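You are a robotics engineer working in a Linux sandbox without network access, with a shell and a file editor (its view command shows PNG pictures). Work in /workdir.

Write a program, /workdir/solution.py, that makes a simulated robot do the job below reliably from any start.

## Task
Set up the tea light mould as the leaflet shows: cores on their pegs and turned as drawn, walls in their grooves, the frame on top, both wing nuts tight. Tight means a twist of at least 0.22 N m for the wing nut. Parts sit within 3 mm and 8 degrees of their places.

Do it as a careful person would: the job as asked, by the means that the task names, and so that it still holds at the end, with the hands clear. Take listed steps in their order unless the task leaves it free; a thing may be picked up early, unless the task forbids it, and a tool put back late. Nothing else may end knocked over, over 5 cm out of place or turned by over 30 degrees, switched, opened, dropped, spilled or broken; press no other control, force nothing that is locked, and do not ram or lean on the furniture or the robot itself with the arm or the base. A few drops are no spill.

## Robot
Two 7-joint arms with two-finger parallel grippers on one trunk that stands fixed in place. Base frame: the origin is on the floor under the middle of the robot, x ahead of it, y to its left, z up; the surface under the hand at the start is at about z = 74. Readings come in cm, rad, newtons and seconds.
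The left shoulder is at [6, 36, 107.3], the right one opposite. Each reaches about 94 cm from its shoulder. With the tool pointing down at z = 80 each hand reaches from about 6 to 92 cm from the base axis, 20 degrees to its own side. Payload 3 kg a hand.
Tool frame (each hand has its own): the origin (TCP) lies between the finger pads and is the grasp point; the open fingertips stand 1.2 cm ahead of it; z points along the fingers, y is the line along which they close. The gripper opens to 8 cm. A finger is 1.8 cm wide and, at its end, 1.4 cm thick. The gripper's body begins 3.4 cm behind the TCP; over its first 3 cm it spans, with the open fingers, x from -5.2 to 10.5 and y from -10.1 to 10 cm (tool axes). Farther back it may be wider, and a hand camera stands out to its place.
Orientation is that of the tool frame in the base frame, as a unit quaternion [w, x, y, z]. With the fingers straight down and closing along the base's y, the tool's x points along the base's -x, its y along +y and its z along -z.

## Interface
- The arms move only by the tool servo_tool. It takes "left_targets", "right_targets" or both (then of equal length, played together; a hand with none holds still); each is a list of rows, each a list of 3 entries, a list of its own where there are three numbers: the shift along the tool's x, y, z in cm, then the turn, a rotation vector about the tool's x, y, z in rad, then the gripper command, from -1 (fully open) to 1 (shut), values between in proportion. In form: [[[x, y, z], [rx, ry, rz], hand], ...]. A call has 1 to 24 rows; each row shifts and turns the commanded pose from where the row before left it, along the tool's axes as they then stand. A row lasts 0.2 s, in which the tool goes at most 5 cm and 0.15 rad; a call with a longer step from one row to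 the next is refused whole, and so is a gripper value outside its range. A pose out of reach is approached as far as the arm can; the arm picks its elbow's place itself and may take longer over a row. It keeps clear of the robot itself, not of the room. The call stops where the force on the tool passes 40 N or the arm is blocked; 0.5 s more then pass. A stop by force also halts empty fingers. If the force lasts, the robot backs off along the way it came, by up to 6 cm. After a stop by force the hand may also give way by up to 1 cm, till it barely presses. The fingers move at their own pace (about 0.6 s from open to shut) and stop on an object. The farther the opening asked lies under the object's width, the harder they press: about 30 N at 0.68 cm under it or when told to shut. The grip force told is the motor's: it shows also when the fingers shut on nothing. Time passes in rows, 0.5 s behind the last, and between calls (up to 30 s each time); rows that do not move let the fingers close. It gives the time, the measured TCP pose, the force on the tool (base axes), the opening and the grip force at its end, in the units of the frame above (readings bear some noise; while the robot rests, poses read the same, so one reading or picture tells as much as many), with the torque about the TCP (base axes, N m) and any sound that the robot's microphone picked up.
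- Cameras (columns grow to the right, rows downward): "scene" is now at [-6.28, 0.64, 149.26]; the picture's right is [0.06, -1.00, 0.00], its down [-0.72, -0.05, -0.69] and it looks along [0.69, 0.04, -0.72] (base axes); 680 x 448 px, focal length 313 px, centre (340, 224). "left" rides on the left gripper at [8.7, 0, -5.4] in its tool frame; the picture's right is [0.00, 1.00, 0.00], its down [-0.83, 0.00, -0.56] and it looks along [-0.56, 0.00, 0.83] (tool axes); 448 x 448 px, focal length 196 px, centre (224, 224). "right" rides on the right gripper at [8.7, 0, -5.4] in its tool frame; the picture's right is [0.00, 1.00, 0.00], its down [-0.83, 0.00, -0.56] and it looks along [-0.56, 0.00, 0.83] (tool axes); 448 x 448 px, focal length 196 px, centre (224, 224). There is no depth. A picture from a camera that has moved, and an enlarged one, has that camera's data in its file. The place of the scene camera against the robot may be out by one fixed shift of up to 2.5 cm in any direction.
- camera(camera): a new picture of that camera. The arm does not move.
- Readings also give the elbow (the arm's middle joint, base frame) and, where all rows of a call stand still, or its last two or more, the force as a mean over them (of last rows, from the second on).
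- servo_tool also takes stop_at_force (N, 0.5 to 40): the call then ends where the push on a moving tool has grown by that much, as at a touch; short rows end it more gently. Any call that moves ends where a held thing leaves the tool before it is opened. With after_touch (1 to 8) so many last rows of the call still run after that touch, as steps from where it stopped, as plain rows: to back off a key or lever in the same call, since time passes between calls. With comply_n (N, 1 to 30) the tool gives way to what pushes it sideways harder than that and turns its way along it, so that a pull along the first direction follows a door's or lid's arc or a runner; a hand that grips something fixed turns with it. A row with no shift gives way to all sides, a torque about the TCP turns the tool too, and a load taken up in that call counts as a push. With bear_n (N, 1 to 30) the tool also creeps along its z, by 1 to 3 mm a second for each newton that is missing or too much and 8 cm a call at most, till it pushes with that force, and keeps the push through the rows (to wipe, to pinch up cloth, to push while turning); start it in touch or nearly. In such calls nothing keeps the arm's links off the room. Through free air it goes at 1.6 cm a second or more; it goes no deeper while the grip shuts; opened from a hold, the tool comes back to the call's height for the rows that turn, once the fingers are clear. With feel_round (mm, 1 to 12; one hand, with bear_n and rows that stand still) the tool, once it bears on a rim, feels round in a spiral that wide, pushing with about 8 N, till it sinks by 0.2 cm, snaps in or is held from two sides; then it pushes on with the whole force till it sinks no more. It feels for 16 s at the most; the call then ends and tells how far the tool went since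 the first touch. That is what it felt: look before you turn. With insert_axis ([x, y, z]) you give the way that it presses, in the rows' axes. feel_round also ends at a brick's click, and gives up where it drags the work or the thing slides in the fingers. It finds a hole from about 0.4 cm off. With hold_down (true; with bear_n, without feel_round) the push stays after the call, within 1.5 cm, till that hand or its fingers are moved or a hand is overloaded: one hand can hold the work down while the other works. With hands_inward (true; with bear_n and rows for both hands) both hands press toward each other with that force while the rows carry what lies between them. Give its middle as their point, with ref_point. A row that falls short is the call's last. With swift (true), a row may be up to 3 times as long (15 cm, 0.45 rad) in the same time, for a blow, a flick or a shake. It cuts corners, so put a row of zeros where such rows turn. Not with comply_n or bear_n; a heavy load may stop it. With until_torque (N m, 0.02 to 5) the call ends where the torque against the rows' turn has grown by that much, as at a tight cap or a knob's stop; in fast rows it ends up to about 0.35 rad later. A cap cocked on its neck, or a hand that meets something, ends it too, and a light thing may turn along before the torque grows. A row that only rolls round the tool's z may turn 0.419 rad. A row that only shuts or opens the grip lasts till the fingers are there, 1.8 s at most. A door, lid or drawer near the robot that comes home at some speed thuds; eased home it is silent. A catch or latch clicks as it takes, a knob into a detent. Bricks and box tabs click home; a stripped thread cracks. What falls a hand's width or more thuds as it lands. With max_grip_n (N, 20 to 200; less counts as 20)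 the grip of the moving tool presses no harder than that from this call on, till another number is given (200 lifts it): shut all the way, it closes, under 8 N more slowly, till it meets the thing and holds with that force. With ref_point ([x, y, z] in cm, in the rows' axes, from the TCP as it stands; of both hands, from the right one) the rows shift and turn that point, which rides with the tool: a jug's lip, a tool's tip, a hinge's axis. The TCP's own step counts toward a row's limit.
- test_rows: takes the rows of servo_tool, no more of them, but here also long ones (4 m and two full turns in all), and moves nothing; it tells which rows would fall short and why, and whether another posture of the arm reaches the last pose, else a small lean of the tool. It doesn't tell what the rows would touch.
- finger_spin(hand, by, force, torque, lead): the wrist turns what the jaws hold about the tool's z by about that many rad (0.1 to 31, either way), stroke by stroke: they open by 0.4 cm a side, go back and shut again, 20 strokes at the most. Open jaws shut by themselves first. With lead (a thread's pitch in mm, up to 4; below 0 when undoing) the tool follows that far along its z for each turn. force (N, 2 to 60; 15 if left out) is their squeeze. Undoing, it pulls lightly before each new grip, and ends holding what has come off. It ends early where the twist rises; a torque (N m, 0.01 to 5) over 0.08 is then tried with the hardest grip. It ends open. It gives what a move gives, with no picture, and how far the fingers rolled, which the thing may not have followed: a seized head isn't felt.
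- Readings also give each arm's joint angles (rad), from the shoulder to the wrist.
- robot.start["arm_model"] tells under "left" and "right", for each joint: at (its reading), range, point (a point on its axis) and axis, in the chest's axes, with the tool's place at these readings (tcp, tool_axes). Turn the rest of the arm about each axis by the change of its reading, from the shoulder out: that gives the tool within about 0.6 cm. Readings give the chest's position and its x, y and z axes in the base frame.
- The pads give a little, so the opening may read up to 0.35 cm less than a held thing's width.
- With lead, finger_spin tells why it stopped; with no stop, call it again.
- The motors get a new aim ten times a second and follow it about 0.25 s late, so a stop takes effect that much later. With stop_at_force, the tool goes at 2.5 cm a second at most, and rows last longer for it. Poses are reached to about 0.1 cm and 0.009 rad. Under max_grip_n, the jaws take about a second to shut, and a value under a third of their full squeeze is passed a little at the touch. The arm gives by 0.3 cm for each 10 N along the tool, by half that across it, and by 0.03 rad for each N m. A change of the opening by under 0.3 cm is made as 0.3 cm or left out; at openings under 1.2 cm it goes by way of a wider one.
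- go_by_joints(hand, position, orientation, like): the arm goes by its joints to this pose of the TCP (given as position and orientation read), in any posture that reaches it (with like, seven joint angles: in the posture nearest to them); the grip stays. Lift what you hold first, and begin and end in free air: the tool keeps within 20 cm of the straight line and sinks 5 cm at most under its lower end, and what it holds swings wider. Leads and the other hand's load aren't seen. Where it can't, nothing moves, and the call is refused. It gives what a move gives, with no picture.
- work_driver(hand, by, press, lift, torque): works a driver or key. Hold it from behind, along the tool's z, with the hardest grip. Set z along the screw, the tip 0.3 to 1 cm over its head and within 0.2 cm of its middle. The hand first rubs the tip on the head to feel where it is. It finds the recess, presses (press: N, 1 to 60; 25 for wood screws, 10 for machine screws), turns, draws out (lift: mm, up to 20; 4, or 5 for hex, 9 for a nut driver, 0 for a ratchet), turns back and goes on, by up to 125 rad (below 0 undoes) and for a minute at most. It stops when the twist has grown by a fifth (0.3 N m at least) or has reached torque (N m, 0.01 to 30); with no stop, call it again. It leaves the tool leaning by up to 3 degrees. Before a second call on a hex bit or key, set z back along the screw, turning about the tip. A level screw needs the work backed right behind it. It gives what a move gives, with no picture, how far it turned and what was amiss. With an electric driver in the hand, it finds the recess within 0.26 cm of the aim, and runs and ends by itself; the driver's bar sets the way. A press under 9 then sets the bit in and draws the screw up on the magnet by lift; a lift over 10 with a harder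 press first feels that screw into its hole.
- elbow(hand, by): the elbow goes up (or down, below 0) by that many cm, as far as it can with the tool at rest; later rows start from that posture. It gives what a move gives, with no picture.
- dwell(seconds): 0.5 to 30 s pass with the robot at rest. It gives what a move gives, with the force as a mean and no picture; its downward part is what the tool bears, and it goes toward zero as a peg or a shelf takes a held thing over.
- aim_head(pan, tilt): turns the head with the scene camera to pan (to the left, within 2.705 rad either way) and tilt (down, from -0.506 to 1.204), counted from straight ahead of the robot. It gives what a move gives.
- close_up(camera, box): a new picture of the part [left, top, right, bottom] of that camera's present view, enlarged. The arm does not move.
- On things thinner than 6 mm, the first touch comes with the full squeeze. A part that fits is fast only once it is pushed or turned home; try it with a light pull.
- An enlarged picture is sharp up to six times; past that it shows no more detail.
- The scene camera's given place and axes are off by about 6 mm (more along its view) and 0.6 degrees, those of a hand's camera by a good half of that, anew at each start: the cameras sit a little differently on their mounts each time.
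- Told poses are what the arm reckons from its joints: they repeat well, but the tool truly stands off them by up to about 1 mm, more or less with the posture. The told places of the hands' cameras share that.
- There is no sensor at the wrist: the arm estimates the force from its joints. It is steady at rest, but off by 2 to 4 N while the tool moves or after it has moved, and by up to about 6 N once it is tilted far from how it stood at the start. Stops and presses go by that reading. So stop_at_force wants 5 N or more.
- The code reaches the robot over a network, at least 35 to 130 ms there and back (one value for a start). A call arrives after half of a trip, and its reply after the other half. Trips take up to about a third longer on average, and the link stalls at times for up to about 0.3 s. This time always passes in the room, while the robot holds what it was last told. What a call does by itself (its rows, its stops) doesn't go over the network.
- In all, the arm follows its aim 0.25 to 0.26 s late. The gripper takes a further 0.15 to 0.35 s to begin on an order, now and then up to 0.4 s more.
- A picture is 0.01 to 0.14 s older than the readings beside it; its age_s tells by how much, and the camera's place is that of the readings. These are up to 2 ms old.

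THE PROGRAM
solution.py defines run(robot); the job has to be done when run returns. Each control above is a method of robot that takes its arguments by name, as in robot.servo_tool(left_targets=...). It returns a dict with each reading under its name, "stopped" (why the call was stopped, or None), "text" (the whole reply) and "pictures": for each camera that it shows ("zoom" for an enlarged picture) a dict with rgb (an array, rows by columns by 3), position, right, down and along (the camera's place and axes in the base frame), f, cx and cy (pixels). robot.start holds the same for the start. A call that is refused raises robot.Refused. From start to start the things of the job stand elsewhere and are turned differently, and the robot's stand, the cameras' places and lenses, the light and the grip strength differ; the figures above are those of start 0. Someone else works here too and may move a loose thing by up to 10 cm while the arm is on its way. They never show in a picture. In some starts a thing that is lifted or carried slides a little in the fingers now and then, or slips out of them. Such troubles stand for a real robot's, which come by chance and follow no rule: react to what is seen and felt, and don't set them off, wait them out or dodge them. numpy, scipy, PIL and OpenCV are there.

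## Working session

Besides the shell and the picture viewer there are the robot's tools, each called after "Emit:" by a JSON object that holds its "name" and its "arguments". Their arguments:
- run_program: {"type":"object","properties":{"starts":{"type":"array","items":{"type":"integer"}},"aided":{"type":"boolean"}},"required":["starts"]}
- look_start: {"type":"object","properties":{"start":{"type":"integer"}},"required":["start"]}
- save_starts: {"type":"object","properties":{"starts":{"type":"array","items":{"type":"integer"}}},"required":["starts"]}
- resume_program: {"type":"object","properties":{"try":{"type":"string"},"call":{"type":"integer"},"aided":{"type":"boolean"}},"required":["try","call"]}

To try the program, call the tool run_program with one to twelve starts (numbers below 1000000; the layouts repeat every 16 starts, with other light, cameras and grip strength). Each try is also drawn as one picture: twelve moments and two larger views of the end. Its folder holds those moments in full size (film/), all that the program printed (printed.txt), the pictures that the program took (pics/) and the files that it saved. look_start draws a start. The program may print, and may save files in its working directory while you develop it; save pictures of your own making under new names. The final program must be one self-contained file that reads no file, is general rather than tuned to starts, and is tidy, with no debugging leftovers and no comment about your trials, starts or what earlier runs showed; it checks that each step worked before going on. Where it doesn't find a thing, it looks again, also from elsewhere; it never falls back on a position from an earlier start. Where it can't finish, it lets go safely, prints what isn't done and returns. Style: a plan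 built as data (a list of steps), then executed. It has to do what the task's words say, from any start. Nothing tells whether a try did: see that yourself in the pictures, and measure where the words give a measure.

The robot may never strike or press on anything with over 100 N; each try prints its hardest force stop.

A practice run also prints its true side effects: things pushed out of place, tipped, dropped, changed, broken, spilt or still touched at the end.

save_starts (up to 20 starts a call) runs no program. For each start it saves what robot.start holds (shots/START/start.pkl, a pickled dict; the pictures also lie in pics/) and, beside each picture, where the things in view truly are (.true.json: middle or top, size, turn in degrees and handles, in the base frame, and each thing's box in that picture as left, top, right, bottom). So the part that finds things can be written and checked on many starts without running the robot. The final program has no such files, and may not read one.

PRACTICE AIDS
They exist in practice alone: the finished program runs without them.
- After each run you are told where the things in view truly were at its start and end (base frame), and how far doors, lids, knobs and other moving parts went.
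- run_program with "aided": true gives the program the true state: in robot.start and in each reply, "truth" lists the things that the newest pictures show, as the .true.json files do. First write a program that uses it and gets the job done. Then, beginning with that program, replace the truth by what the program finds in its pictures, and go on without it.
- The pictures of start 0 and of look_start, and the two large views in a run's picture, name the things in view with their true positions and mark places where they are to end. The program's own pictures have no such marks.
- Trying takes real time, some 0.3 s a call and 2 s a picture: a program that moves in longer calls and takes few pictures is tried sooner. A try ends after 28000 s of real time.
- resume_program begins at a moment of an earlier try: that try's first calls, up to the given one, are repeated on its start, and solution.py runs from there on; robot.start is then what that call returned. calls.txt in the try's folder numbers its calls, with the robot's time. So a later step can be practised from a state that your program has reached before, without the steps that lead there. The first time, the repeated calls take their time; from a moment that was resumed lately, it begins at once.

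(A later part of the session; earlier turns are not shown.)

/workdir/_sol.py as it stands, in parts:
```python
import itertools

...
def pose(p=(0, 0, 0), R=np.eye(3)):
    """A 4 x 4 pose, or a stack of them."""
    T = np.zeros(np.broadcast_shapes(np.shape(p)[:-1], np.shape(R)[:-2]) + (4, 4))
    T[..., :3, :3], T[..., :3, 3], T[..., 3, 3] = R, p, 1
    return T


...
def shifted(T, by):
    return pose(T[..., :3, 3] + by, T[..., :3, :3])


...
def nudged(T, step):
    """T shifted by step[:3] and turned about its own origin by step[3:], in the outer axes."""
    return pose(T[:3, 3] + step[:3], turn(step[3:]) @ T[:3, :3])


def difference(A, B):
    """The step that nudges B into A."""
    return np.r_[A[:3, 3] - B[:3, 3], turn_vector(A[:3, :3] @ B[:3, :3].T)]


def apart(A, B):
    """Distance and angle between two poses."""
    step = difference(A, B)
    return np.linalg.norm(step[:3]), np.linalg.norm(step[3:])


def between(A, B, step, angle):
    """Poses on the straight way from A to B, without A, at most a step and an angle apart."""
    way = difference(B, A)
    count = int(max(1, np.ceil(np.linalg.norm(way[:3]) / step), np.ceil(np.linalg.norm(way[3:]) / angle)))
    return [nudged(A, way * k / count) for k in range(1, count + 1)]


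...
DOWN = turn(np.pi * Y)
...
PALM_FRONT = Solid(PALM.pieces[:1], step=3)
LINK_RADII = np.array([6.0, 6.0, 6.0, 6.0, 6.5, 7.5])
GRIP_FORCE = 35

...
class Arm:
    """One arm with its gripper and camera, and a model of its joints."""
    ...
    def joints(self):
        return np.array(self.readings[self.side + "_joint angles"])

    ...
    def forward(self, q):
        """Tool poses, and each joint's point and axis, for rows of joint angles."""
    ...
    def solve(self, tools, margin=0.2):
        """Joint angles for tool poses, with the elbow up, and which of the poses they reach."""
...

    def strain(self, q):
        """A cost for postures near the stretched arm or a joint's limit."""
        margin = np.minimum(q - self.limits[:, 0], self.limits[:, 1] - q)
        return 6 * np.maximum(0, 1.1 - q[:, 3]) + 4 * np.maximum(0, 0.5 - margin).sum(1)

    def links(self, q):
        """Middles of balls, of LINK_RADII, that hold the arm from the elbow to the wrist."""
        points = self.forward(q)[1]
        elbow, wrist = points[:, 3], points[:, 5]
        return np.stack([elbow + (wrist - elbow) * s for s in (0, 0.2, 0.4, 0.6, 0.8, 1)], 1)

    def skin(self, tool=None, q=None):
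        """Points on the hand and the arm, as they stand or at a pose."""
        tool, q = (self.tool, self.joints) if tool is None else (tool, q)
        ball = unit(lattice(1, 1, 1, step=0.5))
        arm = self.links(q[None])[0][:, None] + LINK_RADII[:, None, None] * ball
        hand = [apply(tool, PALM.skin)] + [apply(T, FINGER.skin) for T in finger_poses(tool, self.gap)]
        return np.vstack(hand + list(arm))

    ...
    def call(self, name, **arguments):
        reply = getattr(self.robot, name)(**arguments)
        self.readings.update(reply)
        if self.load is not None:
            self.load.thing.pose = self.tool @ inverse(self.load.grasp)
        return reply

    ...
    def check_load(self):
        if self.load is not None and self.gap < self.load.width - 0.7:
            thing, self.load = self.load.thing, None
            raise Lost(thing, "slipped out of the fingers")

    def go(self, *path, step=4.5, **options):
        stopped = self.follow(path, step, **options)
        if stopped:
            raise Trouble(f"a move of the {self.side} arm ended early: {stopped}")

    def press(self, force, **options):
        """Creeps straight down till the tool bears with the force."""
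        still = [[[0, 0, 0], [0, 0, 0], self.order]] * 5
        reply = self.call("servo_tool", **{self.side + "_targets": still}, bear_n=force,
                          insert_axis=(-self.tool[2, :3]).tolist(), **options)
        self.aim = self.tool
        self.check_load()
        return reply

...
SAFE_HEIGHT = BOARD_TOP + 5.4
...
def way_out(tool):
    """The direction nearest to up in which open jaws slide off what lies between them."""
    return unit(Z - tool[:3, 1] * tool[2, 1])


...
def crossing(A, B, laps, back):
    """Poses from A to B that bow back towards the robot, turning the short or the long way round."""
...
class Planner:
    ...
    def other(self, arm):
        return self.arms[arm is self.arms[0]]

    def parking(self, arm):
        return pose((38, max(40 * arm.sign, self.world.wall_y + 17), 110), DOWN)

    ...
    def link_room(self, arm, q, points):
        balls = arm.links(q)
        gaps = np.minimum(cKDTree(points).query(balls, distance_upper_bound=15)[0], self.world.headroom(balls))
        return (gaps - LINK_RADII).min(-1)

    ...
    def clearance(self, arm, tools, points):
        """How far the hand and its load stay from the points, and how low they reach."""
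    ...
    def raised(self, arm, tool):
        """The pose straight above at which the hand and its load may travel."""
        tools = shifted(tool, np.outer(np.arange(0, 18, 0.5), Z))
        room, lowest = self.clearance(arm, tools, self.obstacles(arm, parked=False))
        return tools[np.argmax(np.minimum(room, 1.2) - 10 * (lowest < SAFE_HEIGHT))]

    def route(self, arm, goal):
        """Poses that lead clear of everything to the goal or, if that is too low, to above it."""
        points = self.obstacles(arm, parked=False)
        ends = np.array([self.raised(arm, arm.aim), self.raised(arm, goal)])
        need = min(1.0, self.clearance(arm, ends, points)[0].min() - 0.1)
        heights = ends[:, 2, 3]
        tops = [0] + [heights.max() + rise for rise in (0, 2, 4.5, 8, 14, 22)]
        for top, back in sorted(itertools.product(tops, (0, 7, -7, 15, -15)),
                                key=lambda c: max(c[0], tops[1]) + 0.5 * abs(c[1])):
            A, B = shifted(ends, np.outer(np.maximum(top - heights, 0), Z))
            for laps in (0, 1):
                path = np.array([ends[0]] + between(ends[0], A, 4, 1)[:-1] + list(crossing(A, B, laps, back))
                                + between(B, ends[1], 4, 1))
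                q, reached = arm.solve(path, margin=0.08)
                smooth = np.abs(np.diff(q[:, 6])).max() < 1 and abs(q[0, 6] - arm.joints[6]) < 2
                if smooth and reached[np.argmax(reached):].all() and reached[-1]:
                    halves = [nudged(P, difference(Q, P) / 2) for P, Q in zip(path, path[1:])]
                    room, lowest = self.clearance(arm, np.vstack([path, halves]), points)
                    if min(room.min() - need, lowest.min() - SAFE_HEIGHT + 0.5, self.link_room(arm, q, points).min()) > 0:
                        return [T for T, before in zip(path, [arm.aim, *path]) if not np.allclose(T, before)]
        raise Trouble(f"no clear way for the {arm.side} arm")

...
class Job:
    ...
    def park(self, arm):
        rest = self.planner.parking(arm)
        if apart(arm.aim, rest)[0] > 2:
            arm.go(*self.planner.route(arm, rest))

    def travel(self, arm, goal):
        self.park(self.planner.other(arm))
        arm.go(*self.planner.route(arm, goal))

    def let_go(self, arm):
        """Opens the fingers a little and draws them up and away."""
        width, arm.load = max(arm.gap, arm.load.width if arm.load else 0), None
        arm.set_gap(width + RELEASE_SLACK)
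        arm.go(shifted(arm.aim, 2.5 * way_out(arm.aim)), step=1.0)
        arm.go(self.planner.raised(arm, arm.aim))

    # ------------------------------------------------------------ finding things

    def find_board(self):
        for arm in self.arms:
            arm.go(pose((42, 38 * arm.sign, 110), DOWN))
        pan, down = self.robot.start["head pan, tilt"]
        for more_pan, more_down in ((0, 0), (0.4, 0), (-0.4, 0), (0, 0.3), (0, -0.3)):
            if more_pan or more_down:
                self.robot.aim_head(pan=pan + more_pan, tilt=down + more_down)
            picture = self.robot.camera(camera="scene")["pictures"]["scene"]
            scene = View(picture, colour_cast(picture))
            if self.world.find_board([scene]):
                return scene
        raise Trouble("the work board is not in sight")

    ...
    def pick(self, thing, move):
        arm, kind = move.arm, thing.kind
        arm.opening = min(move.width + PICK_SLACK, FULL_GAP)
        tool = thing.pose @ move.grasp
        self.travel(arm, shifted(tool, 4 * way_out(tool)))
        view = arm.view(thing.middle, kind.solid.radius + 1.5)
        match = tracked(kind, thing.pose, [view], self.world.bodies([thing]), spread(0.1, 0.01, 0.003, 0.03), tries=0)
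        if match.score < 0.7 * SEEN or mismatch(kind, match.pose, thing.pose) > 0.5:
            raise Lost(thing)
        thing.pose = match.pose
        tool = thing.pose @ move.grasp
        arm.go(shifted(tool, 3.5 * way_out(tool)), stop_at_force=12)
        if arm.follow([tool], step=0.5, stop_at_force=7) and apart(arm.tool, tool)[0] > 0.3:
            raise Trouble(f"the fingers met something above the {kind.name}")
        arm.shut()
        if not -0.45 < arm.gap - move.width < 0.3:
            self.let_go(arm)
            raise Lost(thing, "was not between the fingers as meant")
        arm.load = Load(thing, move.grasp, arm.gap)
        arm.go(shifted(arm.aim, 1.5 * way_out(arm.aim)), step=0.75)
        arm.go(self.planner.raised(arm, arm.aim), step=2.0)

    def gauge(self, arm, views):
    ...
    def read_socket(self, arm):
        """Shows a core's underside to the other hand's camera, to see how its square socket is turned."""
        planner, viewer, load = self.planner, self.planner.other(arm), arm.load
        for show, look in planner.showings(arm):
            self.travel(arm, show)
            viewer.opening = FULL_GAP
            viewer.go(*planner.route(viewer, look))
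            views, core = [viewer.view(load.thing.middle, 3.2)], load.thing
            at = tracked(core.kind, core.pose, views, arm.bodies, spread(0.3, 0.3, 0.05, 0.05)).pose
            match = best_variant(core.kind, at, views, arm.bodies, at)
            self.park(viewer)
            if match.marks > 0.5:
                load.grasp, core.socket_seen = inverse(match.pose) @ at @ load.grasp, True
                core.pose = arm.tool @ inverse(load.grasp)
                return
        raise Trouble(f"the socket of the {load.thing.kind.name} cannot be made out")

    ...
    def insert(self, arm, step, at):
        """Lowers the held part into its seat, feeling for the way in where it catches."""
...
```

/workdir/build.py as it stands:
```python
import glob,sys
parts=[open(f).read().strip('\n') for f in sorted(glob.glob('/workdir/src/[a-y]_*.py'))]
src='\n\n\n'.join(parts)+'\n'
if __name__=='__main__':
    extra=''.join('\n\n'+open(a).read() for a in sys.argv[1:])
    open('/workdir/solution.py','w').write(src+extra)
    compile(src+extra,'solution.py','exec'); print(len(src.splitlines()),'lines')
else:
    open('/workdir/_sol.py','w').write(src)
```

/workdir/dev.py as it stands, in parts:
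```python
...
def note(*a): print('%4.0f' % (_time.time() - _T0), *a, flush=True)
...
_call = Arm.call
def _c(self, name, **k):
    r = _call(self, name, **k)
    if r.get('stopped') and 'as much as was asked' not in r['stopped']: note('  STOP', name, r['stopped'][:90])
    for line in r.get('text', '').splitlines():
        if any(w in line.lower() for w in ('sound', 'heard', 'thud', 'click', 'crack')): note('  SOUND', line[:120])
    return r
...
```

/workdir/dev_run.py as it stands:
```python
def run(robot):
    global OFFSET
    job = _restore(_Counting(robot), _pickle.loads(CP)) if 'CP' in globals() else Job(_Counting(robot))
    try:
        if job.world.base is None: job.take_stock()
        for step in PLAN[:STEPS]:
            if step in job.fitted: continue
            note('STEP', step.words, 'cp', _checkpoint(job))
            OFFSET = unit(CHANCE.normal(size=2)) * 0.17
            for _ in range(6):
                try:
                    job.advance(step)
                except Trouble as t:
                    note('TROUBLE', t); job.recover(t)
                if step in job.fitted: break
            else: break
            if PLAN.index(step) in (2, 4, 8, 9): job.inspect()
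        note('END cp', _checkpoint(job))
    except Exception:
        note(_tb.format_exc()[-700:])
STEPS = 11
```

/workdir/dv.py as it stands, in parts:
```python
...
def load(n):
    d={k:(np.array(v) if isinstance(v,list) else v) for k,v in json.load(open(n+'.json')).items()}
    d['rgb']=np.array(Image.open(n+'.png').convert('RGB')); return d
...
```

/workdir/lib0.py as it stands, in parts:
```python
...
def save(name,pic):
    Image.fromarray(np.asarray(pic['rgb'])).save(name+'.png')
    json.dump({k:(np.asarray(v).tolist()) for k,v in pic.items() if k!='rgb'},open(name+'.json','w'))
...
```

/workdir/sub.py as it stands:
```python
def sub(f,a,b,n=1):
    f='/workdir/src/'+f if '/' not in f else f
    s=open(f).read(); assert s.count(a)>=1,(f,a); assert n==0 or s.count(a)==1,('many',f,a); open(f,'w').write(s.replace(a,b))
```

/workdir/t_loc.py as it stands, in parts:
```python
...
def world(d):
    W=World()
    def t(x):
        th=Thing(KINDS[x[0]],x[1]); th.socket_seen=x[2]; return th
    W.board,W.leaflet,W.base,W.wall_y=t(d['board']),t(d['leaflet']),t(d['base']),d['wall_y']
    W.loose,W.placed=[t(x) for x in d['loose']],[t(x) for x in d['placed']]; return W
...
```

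```bash
cd /workdir && grep -E "^(left|right) [0-9]|^elbow|^gbj" runs/022_start5/printed.txt | cut -c1-170 | head -12; cat > t_ik.py <<'E'
import build, pickle, numpy as np
from _sol import *
np.set_printoptions(precision=3,suppress=True,linewidth=200)
log,model,chest=pickle.load(open('runs/022_start5/ik.pkl','rb'))
class R: pass
for side,seq in zip(('left','right'),log):
    r=R(); d=pickle.load(open('shots/101/start.pkl','rb')); d['arm_model']=model; d['chest position']=chest; r.start=d
    arm=Arm(r,side,dict(d))
    Q=np.array([s[1] for s in seq]); T,P,A=arm.forward(Q)
    rows=[]
    for i in range(len(Q)-1):
        qm=(Q[i]+Q[i+1])/2; Tm,Pm,Am=arm.forward(qm[None])
        J=np.c_[np.cross(Am[0],Tm[0,:3,3]-Pm[0])/100,Am[0]].T
        n=np.linalg.svd(J)[2][-1]; n*=np.sign(n[0])
        dq=Q[i+1]-Q[i]
        rows.append((n@dq,np.linalg.norm(dq),n,qm))
        if side=='right' and i%2==0: print(i,'null %.3f |dq| %.3f'%(n@dq,np.linalg.norm(dq)),'n',n,'q',qm,seq[i+1][2])
E
python3 t_ik.py
```

```text
left 0 [ 38.08  36.03 110.08] [ 0.07 -0.76 -0.07  2.67 -0.05  1.23  0.04] [-9.71, 37.73, 135.88] [-0.   -0.75 -0.    2.67 -0.    1.23 -0.  ]
left 1 [55.02 32.98 92.07] [-0.02  0.07  0.08  2.42 -0.01  0.65  0.88] [16.49, 35.5, 138.2] [ 0.03  0.07  0.03  2.42 -0.01  0.65  0.87]
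left 2 [60.    0.   92.01] [ 0.31  0.62  0.41  1.59 -0.48  1.23 -0.59] [28.32, 25.29, 128.6] [ 0.53  0.59  0.15  1.6  -0.33  1.18 -0.68]
left 3 [ 38.05  36.02 110.04] [-0.11 -0.76  0.1   2.67  0.07  1.23 -0.07] [-9.7, 33.39, 135.79] [ 0.   -0.76  0.    2.67 -0.    1.22 -0.  ]
left 4 [45.04  9.96 92.02] [-0.12 -0.01  0.68  2.56  0.58  0.52  1.57] [12.49, 31.6, 139.0] [ 0.29 -0.01  0.28  2.56  0.57  0.51  1.57]
left 5 [ 37.96  36.   110.01] [-0.13 -0.77  0.11  2.68  0.09  1.23 -0.07] [-9.79, 33.0, 135.7] [ 0.   -0.76 -0.    2.68  0.    1.22  0.  ]
left 6 [68.01 29.97 95.06] [ 0.02  0.32  0.02  2.    0.4   0.73 -1.44] [23.71, 35.3, 134.69] [-0.06  0.32  0.11  2.01  0.37  0.73 -1.41]
left 7 [49.98  0.02 95.  ] [0.56 0.35 0.07 1.88 0.2  1.2  0.53] [21.51, 25.49, 134.11] [0.32 0.37 0.34 1.88 0.1  1.19 0.59]
left 8 [ 45.02  36.04 109.99] [ 0.27 -0.52 -0.24  2.5  -0.13  1.16  0.11] [-2.01, 40.2, 138.7] [-0.   -0.51 -0.    2.5  -0.    1.15 -0.  ]
elbow [ 0.27 -0.52 -0.24  2.5  -0.13  1.16  0.11] [-2.01, 40.2, 138.7] 0.9000000000000057 time: 97.9
gbj [ 0.   -0.51  0.    2.5  -0.    1.15  0.  ] [ 0.   -0.51  0.    2.5   0.    1.15 -0.  ] 1.2999999999999972 time: 99.2
right 0 [ 37.96 -35.97 109.96] [-0.02 -0.76  0.02  2.68  0.01  1.23 -0.01] [-9.79, -35.49, 135.89] [ 0.   -0.76  0.    2.68 -0.    1.22  0.  ]
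0 null 0.001 |dq| 0.121 n [ 0.669 -0.02  -0.596 -0.002 -0.335  0.011  0.292] q [-0.065 -0.539 -0.059  2.524 -0.033  1.156 -0.102] None
2 null 0.001 |dq| 0.125 n [ 0.64   0.001 -0.555  0.    -0.391 -0.     0.359] q [-0.03  -0.717  0.002  2.648  0.001  1.208 -0.028] None
4 null 0.001 |dq| 0.186 n [ 0.633 -0.002 -0.597 -0.    -0.377  0.001  0.318] q [ 0.026 -0.589 -0.007  2.662 -0.004  1.072 -0.151] None
6 null 0.001 |dq| 0.186 n [ 0.658 -0.009 -0.657 -0.001 -0.291  0.004  0.225] q [ 0.076 -0.349 -0.039  2.608 -0.017  0.883 -0.349] None
8 null 0.001 |dq| 0.192 n [ 0.698 -0.005 -0.702 -0.    -0.113  0.001  0.083] q [ 0.114 -0.108 -0.062  2.515 -0.009  0.734 -0.572] None
10 null -0.004 |dq| 0.122 n [ 0.704  0.002 -0.7    0.     0.098 -0.001 -0.07 ] q [ 0.147  0.086 -0.042  2.397 -0.021  0.666 -0.72 ] None
12 null -0.004 |dq| 0.129 n [ 0.691 -0.005 -0.692  0.004  0.17  -0.013 -0.121] q [ 0.241  0.17   0.033  2.266 -0.12   0.761 -0.653] None
14 null -0.004 |dq| 0.155 n [ 0.662 -0.02  -0.685  0.01   0.249 -0.036 -0.171] q [ 0.335  0.29   0.094  2.082 -0.21   0.886 -0.622] None
16 null -0.004 |dq| 0.197 n [ 0.613 -0.041 -0.682  0.017  0.329 -0.067 -0.211] q [ 0.429  0.444  0.143  1.837 -0.284  1.043 -0.638] None
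18 null -0.002 |dq| 0.228 n [ 0.583 -0.052 -0.687  0.021  0.36  -0.084 -0.218] q [ 0.494  0.522  0.163  1.688 -0.322  1.155 -0.631] None
20 null -0.003 |dq| 0.194 n [ 0.656 -0.029 -0.703  0.01   0.223 -0.041 -0.153] q [ 0.441  0.296  0.141  1.952 -0.239  1.09  -0.476] None
22 null -0.004 |dq| 0.168 n [ 0.701 -0.006 -0.71   0.002  0.055 -0.007 -0.041] q [ 0.393  0.069  0.108  2.183 -0.161  1.045 -0.342] None
24 null -0.001 |dq| 0.160 n [ 0.706  0.007 -0.691 -0.002 -0.122  0.01   0.097] q [ 0.342 -0.158  0.062  2.372 -0.096  1.044 -0.229] None
26 null -0.001 |dq| 0.149 n [ 0.678  0.004 -0.646 -0.004 -0.268  0.016  0.224] q [ 0.276 -0.386  0.013  2.522 -0.065  1.079 -0.114] None
28 null -0.001 |dq| 0.146 n [ 0.646 -0.022 -0.588 -0.005 -0.364  0.023  0.321] q [ 0.209 -0.609 -0.064  2.628 -0.067  1.151 -0.001] None
30 null -0.001 |dq| 0.006 n [ 0.632 -0.041 -0.543 -0.007 -0.402  0.033  0.375] q [ 0.116 -0.766 -0.099  2.677 -0.077  1.226  0.075] still
32 null 0.001 |dq| 0.002 n [ 0.632 -0.041 -0.543 -0.007 -0.402  0.033  0.375] q [ 0.115 -0.766 -0.099  2.677 -0.079  1.227  0.074] still
34 null -0.001 |dq| 0.110 n [ 0.634 -0.027 -0.572 -0.007 -0.385  0.031  0.348] q [ 0.193 -0.685 -0.072  2.678 -0.081  1.181 -0.016] None
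36 null -0.001 |dq| 0.109 n [ 0.642 -0.009 -0.611 -0.007 -0.35   0.031  0.302] q [ 0.284 -0.558 -0.033  2.663 -0.095  1.109 -0.132] None
38 null 0.000 |dq| 0.114 n [ 0.663  0.003 -0.65  -0.007 -0.286  0.029  0.237] q [ 0.361 -0.408  0.006  2.619 -0.114  1.048 -0.249] None
40 null -0.001 |dq| 0.114 n [ 0.686  0.01  -0.682 -0.006 -0.195  0.024  0.156] q [ 0.423 -0.252  0.047  2.555 -0.15   0.99  -0.372] None
42 null -0.000 |dq| 0.116 n [ 0.704  0.007 -0.703 -0.003 -0.079  0.013  0.061] q [ 0.47  -0.095  0.09   2.471 -0.203  0.952 -0.493] None
44 null -0.001 |dq| 0.125 n [ 0.705 -0.007 -0.706  0.003  0.054 -0.012 -0.04 ] q [ 0.506  0.064  0.131  2.367 -0.277  0.93  -0.609] None
46 null -0.002 |dq| 0.123 n [ 0.707  0.002 -0.707 -0.001 -0.015  0.003  0.012] q [ 0.483 -0.018  0.114  2.425 -0.237  0.933 -0.552] None
48 null -0.002 |dq| 0.114 n [ 0.696  0.011 -0.694 -0.005 -0.142  0.02   0.112] q [ 0.439 -0.175  0.077  2.517 -0.172  0.97  -0.432] None
50 null -0.002 |dq| 0.116 n [ 0.673  0.009 -0.666 -0.006 -0.248  0.025  0.201] q [ 0.384 -0.334  0.035  2.593 -0.121  1.011 -0.322] None
52 null -0.002 |dq| 0.115 n [ 0.651  0.001 -0.631 -0.006 -0.322  0.027  0.272] q [ 0.311 -0.485 -0.003  2.643 -0.092  1.076 -0.201] None
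54 null -0.002 |dq| 0.108 n [ 0.637 -0.02  -0.592 -0.007 -0.37   0.031  0.326] q [ 0.245 -0.624 -0.058  2.673 -0.085  1.145 -0.072] None
56 null -0.001 |dq| 0.103 n [ 0.633 -0.038 -0.553 -0.007 -0.396  0.032  0.366] q [ 0.144 -0.738 -0.093  2.676 -0.077  1.212  0.042] None
58 null 0.000 |dq| 0.000 n [ 0.634 -0.041 -0.543 -0.007 -0.4    0.033  0.374] q [ 0.117 -0.763 -0.099  2.672 -0.079  1.23   0.072] still
60 null -0.002 |dq| 0.201 n [ 0.633 -0.031 -0.558 -0.007 -0.397  0.029  0.357] q [ 0.107 -0.709 -0.08   2.662 -0.075  1.176  0.132] None
62 null -0.004 |dq| 0.210 n [ 0.646  0.002 -0.615 -0.005 -0.352  0.02   0.283] q [ 0.058 -0.488  0.003  2.596 -0.069  0.982  0.396] None
64 null -0.003 |dq| 0.230 n [ 0.681  0.018 -0.669 -0.006 -0.236  0.022  0.178] q [ 0.    -0.264  0.092  2.486 -0.129  0.844  0.71 ] None
66 null -0.004 |dq| 0.244 n [ 0.707  0.005 -0.705 -0.002 -0.045  0.007  0.032] q [-0.035 -0.045  0.151  2.338 -0.25   0.77   1.066] None
68 null -0.002 |dq| 0.244 n [ 0.683 -0.021 -0.701  0.012  0.167 -0.043 -0.112] q [-0.006  0.178  0.149  2.132 -0.389  0.789  1.425] None
70 null 0.003 |dq| 0.131 n [ 0.641 -0.033 -0.685  0.021  0.283 -0.079 -0.179] q [ 0.047  0.329  0.136  1.973 -0.431  0.834  1.611] None
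72 null 0.003 |dq| 0.124 n [ 0.654 -0.046 -0.688  0.015  0.255 -0.055 -0.169] q [ 0.043  0.29   0.223  2.022 -0.318  0.869  1.393] None
74 null 0.005 |dq| 0.127 n [ 0.658 -0.058 -0.691  0.009  0.24  -0.035 -0.164] q [ 0.05   0.273  0.306  2.037 -0.205  0.921  1.188] None
76 null 0.005 |dq| 0.103 n [ 0.655 -0.075 -0.691  0.005  0.243 -0.02  -0.169] q [ 0.065  0.282  0.384  2.022 -0.111  0.988  0.999] None
78 null 0.005 |dq| 0.105 n [ 0.641 -0.1   -0.689  0.002  0.264 -0.009 -0.186] q [ 0.089  0.321  0.457  1.976 -0.042  1.074  0.837] None
80 null 0.005 |dq| 0.109 n [ 0.616 -0.134 -0.684 -0.     0.3    0.001 -0.211] q [0.123 0.386 0.524 1.902 0.005 1.163 0.697] None
82 null 0.003 |dq| 0.191 n [ 0.671 -0.081 -0.705 -0.002  0.173  0.009 -0.129] q [0.048 0.209 0.532 2.058 0.065 1.147 0.548] None
84 null 0.002 |dq| 0.170 n [ 0.709  0.015 -0.704  0.001 -0.034 -0.004  0.027] q [-0.032 -0.041  0.477  2.249  0.124  1.127  0.379] None
86 null 0.003 |dq| 0.157 n [ 0.699  0.069 -0.667  0.006 -0.191 -0.026  0.158] q [-0.082 -0.257  0.377  2.387  0.146  1.128  0.206] None
88 null 0.005 |dq| 0.134 n [ 0.679  0.082 -0.622  0.009 -0.289 -0.038  0.246] q [-0.17  -0.428  0.291  2.471  0.137  1.143  0.033] None
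```

```bash
cd /workdir && ls runs/022_start5/film | head -20; python3 - <<'E'
import pickle,numpy as np
d=pickle.load(open('shots/101/start.pkl','rb'));print(np.array(d['arm_model']['left']['range'])[6],np.array(d['arm_model']['left']['axis'])[[3,5]].round(2))
from PIL import Image
import glob
fs=sorted(glob.glob('runs/022_start5/film/*'))
ims=[Image.open(f) for f in (fs[0],fs[-3])]; print(ims[0].size)
W=sum(i.size[0] for i in ims); o=Image.new('RGB',(W,ims[0].size[1])); x=0
for i in ims: o.paste(i,(x,0)); x+=i.size[0]
o.save('pics/a.png')
E
```

```text
00_0s.png
01_17s.png
02_28s.png
03_44s.png
04_60s.png
05_76s.png
06_87s.png
07_104s.png
08_123s.png
09_145s.png
10_161s.png
11_185s.png
[-3.64774  2.07694] [[ 0.47  0.88  0.01]
 [ 0.46  0.89 -0.  ]]
(640, 400)
```

View /workdir/pics/a.png

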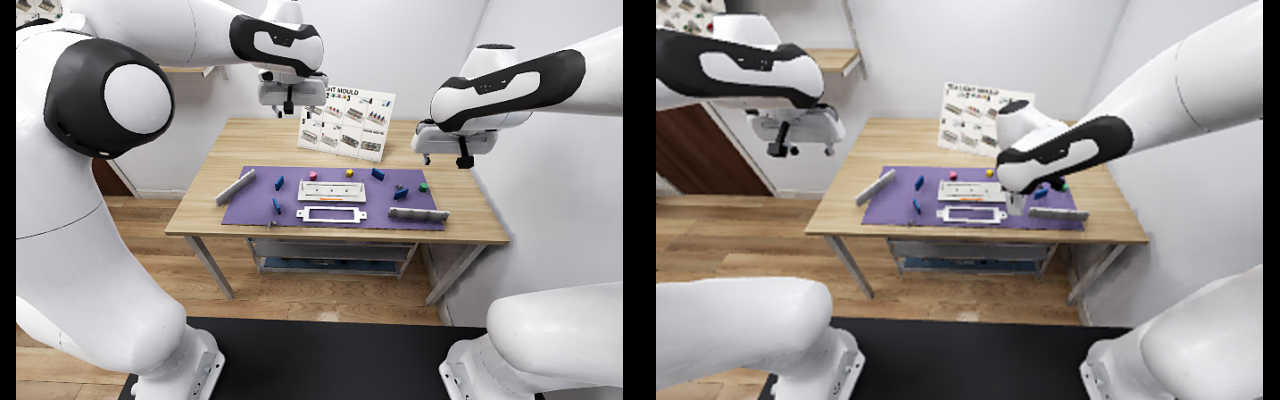

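```bash
cd /workdir && python3 - <<'E'
from sub import sub
sub('e_arm.py','''LINK_RADII = np.array([6.0, 6.0, 6.0, 6.0, 6.5, 7.5])
''','''# Balls that hold an arm: share of the way from elbow to wrist, offset towards the trunk, radius.
LINKS = np.array([(0, -5.5, 6), (0, 5.5, 6), (0.2, 0, 6), (0.4, 0, 6), (0.6, 2, 6), (0.8, 7, 5), (1, 7, 5.5),
                  (1, 0, 7.5)])
''')
sub('e_arm.py','''        """Middles of balls, of LINK_RADII, that hold the arm from the elbow to the wrist."""
        points = self.forward(q)[1]
        elbow, wrist = points[:, 3], points[:, 5]
        return np.stack([elbow + (wrist - elbow) * s for s in (0, 0.2, 0.4, 0.6, 0.8, 1)], 1)
''','''        """The middles of the balls of LINKS."""
        _, points, axes = self.forward(q)
        return np.stack([(1 - s) * points[:, 3] + s * points[:, 5] - self.sign * aside * axes[:, 5 if s else 3]
                         for s, aside, _ in LINKS], 1)
''')
sub('e_arm.py','''+ LINK_RADII[:, None, None] * ball''','''+ LINKS[:, 2, None, None] * ball''')
sub('e_arm.py','''    def strain(self, q):''','''    def track(self, tools):
        """The joint angles with which the arm will follow the poses: it moves its joints least."""
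        rows = [self.joints]
        for tool in np.repeat(tools, 2, axis=0):
            T, points, axes = (v[0] for v in self.forward(rows[-1][None]))
            J = np.c_[np.cross(axes, T[:3, 3] - points), 30 * axes].T
            rows.append(rows[-1] + np.linalg.pinv(J) @ (difference(tool, T) * np.repeat((1, 30), 3)))
        return np.array(rows[2::2])

    def strain(self, q):''')
sub('e_arm.py','''    def press(self, force, **options):''','''    def straighten(self):
        """Brings the elbow back on top, from where it has wandered, with the tool where it is."""
        q, reached = self.solve(self.aim[None], margin=0)
        if reached[0] and np.abs(q[0] - self.joints).max() > 0.2:
            x, y, z, w = Rotation.from_matrix(self.aim[:3, :3]).as_quat().tolist()
            with contextlib.suppress(self.robot.Refused):
                self.call("go_by_joints", hand=self.side, position=self.aim[:3, 3].tolist(),
                          orientation=[w, x, y, z], like=q[0].tolist())
            self.check_load()

    def press(self, force, **options):''')
sub('a_geometry.py','import itertools','import contextlib\nimport itertools')
sub('f_planner.py','''(gaps - LINK_RADII).min(-1)''','''(gaps - LINKS[:, 2]).min(-1)''')
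sub('f_planner.py','''pose((38, max(40 * arm.sign, self.world.wall_y + 17), 110), DOWN)''','''pose((46, max(40 * arm.sign, self.world.wall_y + 17), 112), DOWN)''')
sub('f_planner.py','''        ends = np.array([self.raised(arm, arm.aim), self.raised(arm, goal)])
        need = min(1.0, self.clearance(arm, ends, points)[0].min() - 0.1)
''','''        ends = np.array([arm.aim, self.raised(arm, goal)])
        need = min(1.0, self.clearance(arm, ends, points)[0].min() - 0.1)
        link_need = min(0.0, self.link_room(arm, arm.joints[None], points)[0] - 0.3)
''')
sub('f_planner.py','''                path = np.array([ends[0]] + between(ends[0], A, 4, 1)[:-1] + list(crossing(A, B, laps, back))
                                + between(B, ends[1], 4, 1))
                q, reached = arm.solve(path, margin=0.08)
                smooth = np.abs(np.diff(q[:, 6])).max() < 1 and abs(q[0, 6] - arm.joints[6]) < 2
                if smooth and reached[np.argmax(reached):].all() and reached[-1]:
                    halves = [nudged(P, difference(Q, P) / 2) for P, Q in zip(path, path[1:])]
                    room, lowest = self.clearance(arm, np.vstack([path, halves]), points)
                    if min(room.min() - need, lowest.min() - SAFE_HEIGHT + 0.5, self.link_room(arm, q, points).min()) > 0:
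                        return [T for T, before in zip(path, [arm.aim, *path]) if not np.allclose(T, before)]
''','''                path = np.array([ends[0], *between(ends[0], A, 4, 1), *crossing(A, B, laps, back)[1:],
                                 *between(B, ends[1], 4, 1)])
                q, reached = arm.solve(path, margin=0.08)
                smooth = np.abs(np.diff(q[:, 6])).max() < 1 and abs(q[0, 6] - arm.joints[6]) < 2
                if not (smooth and reached[np.argmax(reached):].all() and reached[-1]):
                    continue
                halves = [nudged(P, difference(Q, P) / 2) for P, Q in zip(path, path[1:])]
                room, lowest = self.clearance(arm, np.vstack([path, halves]), points)
                if room.min() > need and lowest.min() > min(SAFE_HEIGHT, lowest[0]) - 0.5:
                    q = arm.track(path)
                    if arm.slack(q).min() > 0 and self.link_room(arm, q, points).min() > link_need:
                        return [T for T, before in zip(path[1:], path) if not np.allclose(T, before)]
''')
sub('e_arm.py','''    def strain(self, q):
        """A cost for postures near the stretched arm or a joint's limit."""
        margin = np.minimum(q - self.limits[:, 0], self.limits[:, 1] - q)
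        return 6 * np.maximum(0, 1.1 - q[:, 3]) + 4 * np.maximum(0, 0.5 - margin).sum(1)
''','''    def slack(self, q):
        return np.minimum(q - self.limits[:, 0], self.limits[:, 1] - q)

    def strain(self, q):
        """A cost for postures near the stretched arm or a joint's limit."""
        return 6 * np.maximum(0, 1.1 - q[:, 3]) + 4 * np.maximum(0, 0.5 - self.slack(q)).sum(1)
''')
sub('g_job.py','''        if apart(arm.aim, rest)[0] > 2:
            arm.go(*self.planner.route(arm, rest))

    def travel(self, arm, goal):
        self.park(self.planner.other(arm))
        arm.go(*self.planner.route(arm, goal))
''','''        if apart(arm.aim, rest)[0] > 2:
            self.cross(arm, rest)

    def cross(self, arm, goal):
        self.lift(arm)
        arm.straighten()
        arm.go(*self.planner.route(arm, goal))
        arm.straighten()

    def lift(self, arm):
        above = self.planner.raised(arm, arm.aim)
        if apart(above, arm.aim)[0] > 0.1:
            arm.go(above, step=2.0 if arm.load else 4.5)

    def travel(self, arm, goal):
        self.park(self.planner.other(arm))
        self.cross(arm, goal)
''')
sub('g_job.py','''        arm.go(shifted(arm.aim, 2.5 * way_out(arm.aim)), step=1.0)
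        arm.go(self.planner.raised(arm, arm.aim))
''','''        arm.go(shifted(arm.aim, 2.5 * way_out(arm.aim)), step=1.0)
        self.lift(arm)
''')
sub('g_job.py','''        arm.go(self.planner.raised(arm, arm.aim), step=2.0)
''','''        self.lift(arm)
''')
sub('g_job.py','''                self.let_go(arm)
            arm.go(self.planner.raised(arm, arm.aim))
''','''                self.let_go(arm)
            self.lift(arm)
''')
sub('g_job.py','''viewer.go(*planner.route(viewer, look))''','''self.cross(viewer, look)''')
sub('g_job.py','''arm.go(pose((42, 38 * arm.sign, 110), DOWN))''','''arm.go(pose((44, 36 * arm.sign, 110), DOWN))''')
s=open('dev.py').read()
s=s.replace("note('  STOP', name, r['stopped'][:90])","note('  STOP', name, r['stopped'][:90], *([self.tool[:3, 3], self.joints, r[self.side + '_elbow'], r[self.side + '_force']] if 'sank' not in r['stopped'] else []))")
s=s.replace("    r = _call(self, name, **k)\n","    q0 = self.joints; r = _call(self, name, **k)\n    if name == 'go_by_joints' and (np.abs(q0 - self.joints).max() > 0.6 or np.abs(self.joints - k['like']).max() > 0.1): note('  gbj', self.side, q0, self.joints, np.array(k['like']))\n")
open('dev.py','w').write(s)
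E
sed -i 's/OFFSET = unit(CHANCE.normal(size=2)) \* 0.17/OFFSET = np.zeros(2)/' dev_run.py
grep -n "follow" src/e_arm.py | head -3; python3 build.py dev.py dev_run.py; python3 - <<'E'
import sys; sys.path.insert(0,'/workdir')
import build, pickle, numpy as np, time
from _sol import *
np.set_printoptions(precision=2,suppress=True,linewidth=200)
log,model,chest=pickle.load(open('runs/022_start5/ik.pkl','rb'))
class R: pass
r=R(); d=pickle.load(open('shots/101/start.pkl','rb')); d['arm_model']=model; d['chest position']=chest; r.start=d
arm=Arm(r,'right',dict(d)); seq=log[1]
for a,b in ((0,18),(18,30),(60,90)):
    arm.readings['right_joint angles']=seq[a][1]; t=time.time()
    q=arm.track(np.array([s[0] for s in seq[a+1:b+1]])); print(q[-1],seq[b][1],time.time()-t)
E
```

```text
108:        """The joint angles with which the arm will follow the poses: it moves its joints least."""
146:    def follow(self, path, step=4.5, **options):
174:        stopped = self.follow(path, step, **options)
1929 lines
[ 0.52  0.58  0.15  1.61 -0.33  1.18 -0.68] [ 0.51  0.58  0.17  1.61 -0.34  1.18 -0.68] 0.010766267776489258
[ 0.1  -0.76 -0.09  2.68 -0.07  1.22  0.07] [ 0.12 -0.77 -0.1   2.68 -0.07  1.23  0.08] 0.00649714469909668
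[-0.29 -0.53  0.26  2.5   0.14  1.16 -0.12] [-0.21 -0.52  0.19  2.5   0.1   1.16 -0.09] 0.01590871810913086
```

Emit:
{"name": "run_program", "arguments": {"starts": [4,1], "aided": true}}

```text
start 4: the program ran to its end; ended at 881 s after 444 calls; force stops 0; side effects: tea frame is still touched; picture: runs/023_start4/film.png
truly, at the start (base frame, cm): mould base middle [60.3, 8.6, 78.8], turned -88.0 degrees; star core middle [69.1, -29.5, 76.1], turned 158.0 degrees; heart core middle [76.4, 16.1, 76.1], turned -68.0 degrees; hexagon core middle [41.5, -7.2, 75.3], turned 91.0 degrees; grooved wall middle [67.3, 27.5, 77.0], turned 173.0 degrees; grooved wall middle [47.0, -27.5, 77.0], turned -92.0 degrees; cross wall middle [55.2, 34.0, 76.8], turned -16.0 degrees; cross wall middle [68.7, 18.5, 76.8], turned -143.0 degrees; cross wall middle [80.0, -15.0, 76.5], turned -114.0 degrees; cross wall middle [58.9, -17.2, 76.8], turned -170.0 degrees; clamp frame middle [48.5, 8.2, 75.3], turned -88.0 degrees; wing nut middle [68.3, 9.7, 75.5], turned 58.0 degrees; wing nut middle [63.3, -14.5, 75.5], turned 4.0 degrees; work board middle [60.3, 8.6, 74.4], turned -88.0 degrees
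truly, at the end (base frame, cm): mould base middle [60.1, 8.7, 78.8], turned -88.0 degrees; star core middle [60.0, 14.7, 77.7], turned -87.0 degrees; heart core middle [60.1, 8.7, 77.7], turned -88.0 degrees; hexagon core middle [60.4, 2.7, 77.7], turned 92.0 degrees; grooved wall middle [67.2, 8.7, 76.2], turned 92.0 degrees; grooved wall middle [53.6, 8.7, 76.4], turned -88.0 degrees; cross wall middle [60.8, 17.3, 78.4], turned 81.0 degrees; cross wall middle [61.1, 11.5, 78.4], turned -85.0 degrees; cross wall middle [59.0, -0.1, 79.0], turned 93.0 degrees; cross wall middle [60.7, 5.8, 78.4], turned 94.0 degrees; clamp frame middle [59.4, 8.4, 84.9], turned -85.0 degrees; wing nut middle [68.1, 39.2, 75.8], turned -7.0 degrees; wing nut middle [63.3, -14.5, 75.5], turned 4.0 degrees; work board middle [60.3, 8.6, 74.4], turned -88.0 degrees; mould leaflet middle [94.8, 18.3, 87.3], turned -99.0 degrees
 0.  3.6]
 767     o079_tr_cross e0.74 c0.95 [0.07 0.02 0.02] [-0.2  0.1  0.2]
 767     o080_tr_mould e0.52 c0.62 [-0.16  0.01 -0.01] [0.2 0.  1.5]
 770 insert [0. 0. 0.] left 3.54 [0.9, 2.1, 1.0]
 790   STOP servo_tool stopped in row 5 (right hand): it sank and bears again, or is held from two sides; the com
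 790 feel [-0.48  0.23 -0.22] [-0.7, 0.9, 1.8] stopped in row 5 (right hand): it sank and bears again, or is held from two sides; the commanded pose is now the measured one 836.5
 802     o081_tr_mould e0.39 c0.74 [ 0.26 -0.23  0.  ] [ 0.  -0.   0.4]
 802   inspect star core on i e0.33 [-0.06  0.02 -0.04] 0.11
 802   inspect heart core on  e0.35 [ 0.03 -0.01 -0.01] 0.04
 802   inspect hexagon core o e0.40 [ 0.05 -0.02 -0.09] 0.13
 802   inspect back wall in i e0.39 [ 0.02  0.01 -0.05] 0.11
 802   inspect front wall in  e0.36 [ 0.02 -0.07 -0.09] 0.27
 802   inspect second cross w e0.72 [ 0.71 -0.09 -0.  ] 0.78
 802   inspect third cross wa e0.65 [0.02 0.13 0.04] 0.15
 802   inspect first cross wa e0.39 [ 0.53 -0.02  0.29] 0.67
 802   inspect fourth cross w e0.52 [-0.6   0.25  0.37] 1.05
 802 STEP frame on top cp 426
 808     o082_loc_clamp e0.81 c0.72 [48.22  8.16 75.27] moved [-0.21  0.17 -0.55] up [-0.    0.01  1.  ] off level 0.12
 809   move clamp frame left cost 9.0 w1.17 tilt 0>0 home grasp [0.   3.08 1.3 ]
 816     o083_tr_clamp e0.86 c0.81 [-0.18  0.1  -0.  ] [-0.   0.  -0.5]
 821   gap 1.18 34.9 [-0.1, 1.1, 0.0]
 826     o084_tr_clamp e0.91 c0.81 [ 0.04  0.08 -0.02] [-0.1 -0.1 -0.1]
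 826   move clamp frame left cost 1.1 w1.18 tilt 0>0 home grasp [-0.09  3.12  1.33]
 829     o085_tr_clamp e0.88 c0.89 [ 0.01 -0.03  0.  ] [ 0.  -0.1 -0. ]
 830     o086_tr_mould e0.29 c0.85 [ 0.19  0.04 -0.  ] [ 0. -0. -6.]
 830 TROUBLE the mould base is not where it was
 830 , line 1781, in insert
    self.sight(arm, step)
    ~~~~~~~~~~^^^^^^^^^^^
  File "solution.py", line 1766, in sight
    raise Lost(base)
<run_path>.Lost: the mould base is not where it was

During handling of the above exception, another exception occurred:

Traceback (most recent call last):
  File "solution.py", line 2035, in run
    note('TROUBLE', t); job.recover(t)
                        ~~~~~~~~~~~^^^
  File "solution.py", line 1886, in recover
    self.free_hands()
    ~~~~~~~~~~~~~~~^^
  File "solution.py", line 1874, in free_hands
    move = self.planner.next_move(thing, self.step_for(thing), arm.holding(), aside=True)
TypeError: _next() got an unexpected keyword argument 'aside'

start 1: the program ran to its end; ended at 431 s after 204 calls; force stops 0; side effects: none; picture: runs/023_start1/film.png
truly, at the start (base frame, cm): mould base middle [51.2, 9.9, 78.8], turned -90.0 degrees; star core middle [60.6, 5.6, 76.1], turned -142.0 degrees; heart core middle [53.3, 38.5, 76.1], turned 87.0 degrees; hexagon core middle [54.2, -33.3, 75.3], turned -141.0 degrees; grooved wall middle [38.7, 44.6, 77.0], turned -53.0 degrees; grooved wall middle [39.9, -24.5, 77.0], turned 149.0 degrees; cross wall middle [59.3, 27.3, 76.8], turned 150.0 degrees; cross wall middle [33.1, 31.4, 76.6], turned -69.0 degrees; cross wall middle [56.0, -12.8, 76.8], turned -36.0 degrees; cross wall middle [43.8, -11.6, 76.8], turned -162.0 degrees; clamp frame middle [39.4, 9.8, 75.3],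 turned -90.0 degrees; wing nut middle [49.1, 50.0, 75.5], turned -30.0 degrees; wing nut middle [67.4, 1.8, 75.5], turned 110.0 degrees; work board middle [51.2, 9.9, 74.4], turned -90.0 degrees; mould leaflet middle [84.7, 6.1, 87.3], turned -96.0 degrees
truly, at the end (base frame, cm): mould base middle [51.2, 9.9, 78.8], turned -90.0 degrees; star core middle [51.3, 15.9, 77.7], turned -89.0 degrees; heart core middle [51.2, 9.9, 77.7], turned -90.0 degrees; hexagon core middle [51.2, 3.9, 77.7], turned 91.0 degrees; grooved wall middle [38.7, 44.6, 77.0], turned -53.0 degrees; grooved wall middle [41.3, -21.9, 75.4], turned 149.0 degrees; cross wall middle [59.3, 27.3, 76.8], turned 150.0 degrees; cross wall middle [33.1, 31.4, 76.6], turned -69.0 degrees; cross wall middle [56.0, -12.8, 76.8], turned -36.0 degrees; cross wall middle [43.8, -11.6, 76.8], turned -162.0 degrees; clamp frame middle [39.4, 9.8, 75.3], turned -90.0 degrees; wing nut middle [49.1, 50.0, 75.5], turned -30.0 degrees; wing nut middle [67.4, 1.8, 75.5], turned 110.0 degrees; work board middle [51.2, 9.9, 74.4], turned -90.0 degrees
3 w2.96 tilt 56>1 home grasp [-0.03 -0.02  2.  ]
 266     o020_tr_hexagon e0.72 c0.92 [-0.17  0.09 -0.05] [ 0.  -0.1  0.1]
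 267     o021_tr_mould e0.89 c0.97 [-0.34 -0.12 -0.03] [0.1 0.  0.3]
 271     o022_tr_hexagon e0.69 c0.94 [-0.03  0.05 -0.02] [-0.  -0.   0.1]
 271     o023_tr_mould e0.88 c0.85 [-0.    0.01 -0.02] [ 0.  -0.1 -0.1]
 279 insert [0. 0. 0.] left 0.04 [1.8, -2.1, -2.3]
 286     o024_tr_mould e0.90 c0.80 [ 0.17  0.05 -0.01] [ 0.  -0.   0.1]
 286   inspect star core on i e0.89 [0.03 0.01 0.01] 0.05
 286   inspect heart core on  e0.84 [ 0.01 -0.01  0.03] 0.05
 286   inspect hexagon core o e0.77 [-0.03  0.04  0.03] 0.07
 286 STEP back wall in its groove cp 151
 297     o025_loc_grooved e0.77 c0.92 [ 39.82 -24.45  76.95] moved [-0.18  0.11  0.25] up [ 0.01 -0.    1.  ] off level 0.18
 297   move grooved wall left cost 3.1 w1.15 tilt 0>0 home grasp [0.  0.  4.8]
 306     o026_tr_grooved e0.86 c0.94 [0.15 0.03 0.  ] [-0.  -0.  -0.2]
 310   gap 1.17 22.2 [0.1, 0.5, 0.6]
 313     o027_tr_grooved e0.86 c0.95 [ 0.01 -0.01  0.1 ] [-0.2  0.1  0.2]
 313   move grooved wall left cost 0.9 w1.17 tilt 0>0 home grasp [0.02 0.   4.7 ]
 314   STOP servo_tool stopped in row 4 (left hand): the held thing left the tool; the commanded pose is now the  [ 41.74 -20.21  89.61] [ 0.58  0.62  0.49  1.73 -0.37  0.89  0.57] [24.2, 19.5, 128.79] [-0.1, 1.3, 0.2]
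 314   SOUND heard: thud
 314 TROUBLE the grooved wall slipped out of the fingers
 342 parts cros(56.1,-12.3) cros(59.4,27.6) cros(44.0,-11.4) cros(33.0,31.5) clam(56.4,8.6) groo(41.4,-22.0) groo(38.5,44.8) wing(67.5,2.4) wing(49.0,50.3)
 359     o028_loc_grooved e0.85 c0.71 [38.64 44.69 77.05] moved [ 0.15 -0.08  0.08] up [-0.  0. -1.] off level 0.00
 360 TROUBLE the grooved wall cannot be taken as it lies
 369     o029_loc_grooved e0.84 c0.70 [38.63 44.72 77.03] moved [-0.01  0.03 -0.02] up [ 0.  0. -1.] off level 0.04
 369 TROUBLE the grooved wall cannot be taken as it lies
 379     o030_loc_grooved e0.85 c0.70 [38.64 44.71 77.02] moved [ 0.01 -0.01 -0.03] up [ 0.  0. -1.] off level 0.03
 379 TROUBLE the grooved wall cannot be taken as it lies
 386     o031_loc_grooved e0.81 c0.67 [38.67 44.72 77.03] moved [ 0.03  0.02 -0.02] up [-0.    0.01 -1.  ] off level 0.04
 387 TROUBLE the grooved wall cannot be taken as it lies
 396     o032_loc_grooved e0.86 c0.67 [38.7  44.71 77.06] moved [ 0.03 -0.01  0.01] up [ 0.    0.01 -1.  ] off level 0.03
 396 TROUBLE the grooved wall cannot be taken as it lies
 396 END cp 204
```

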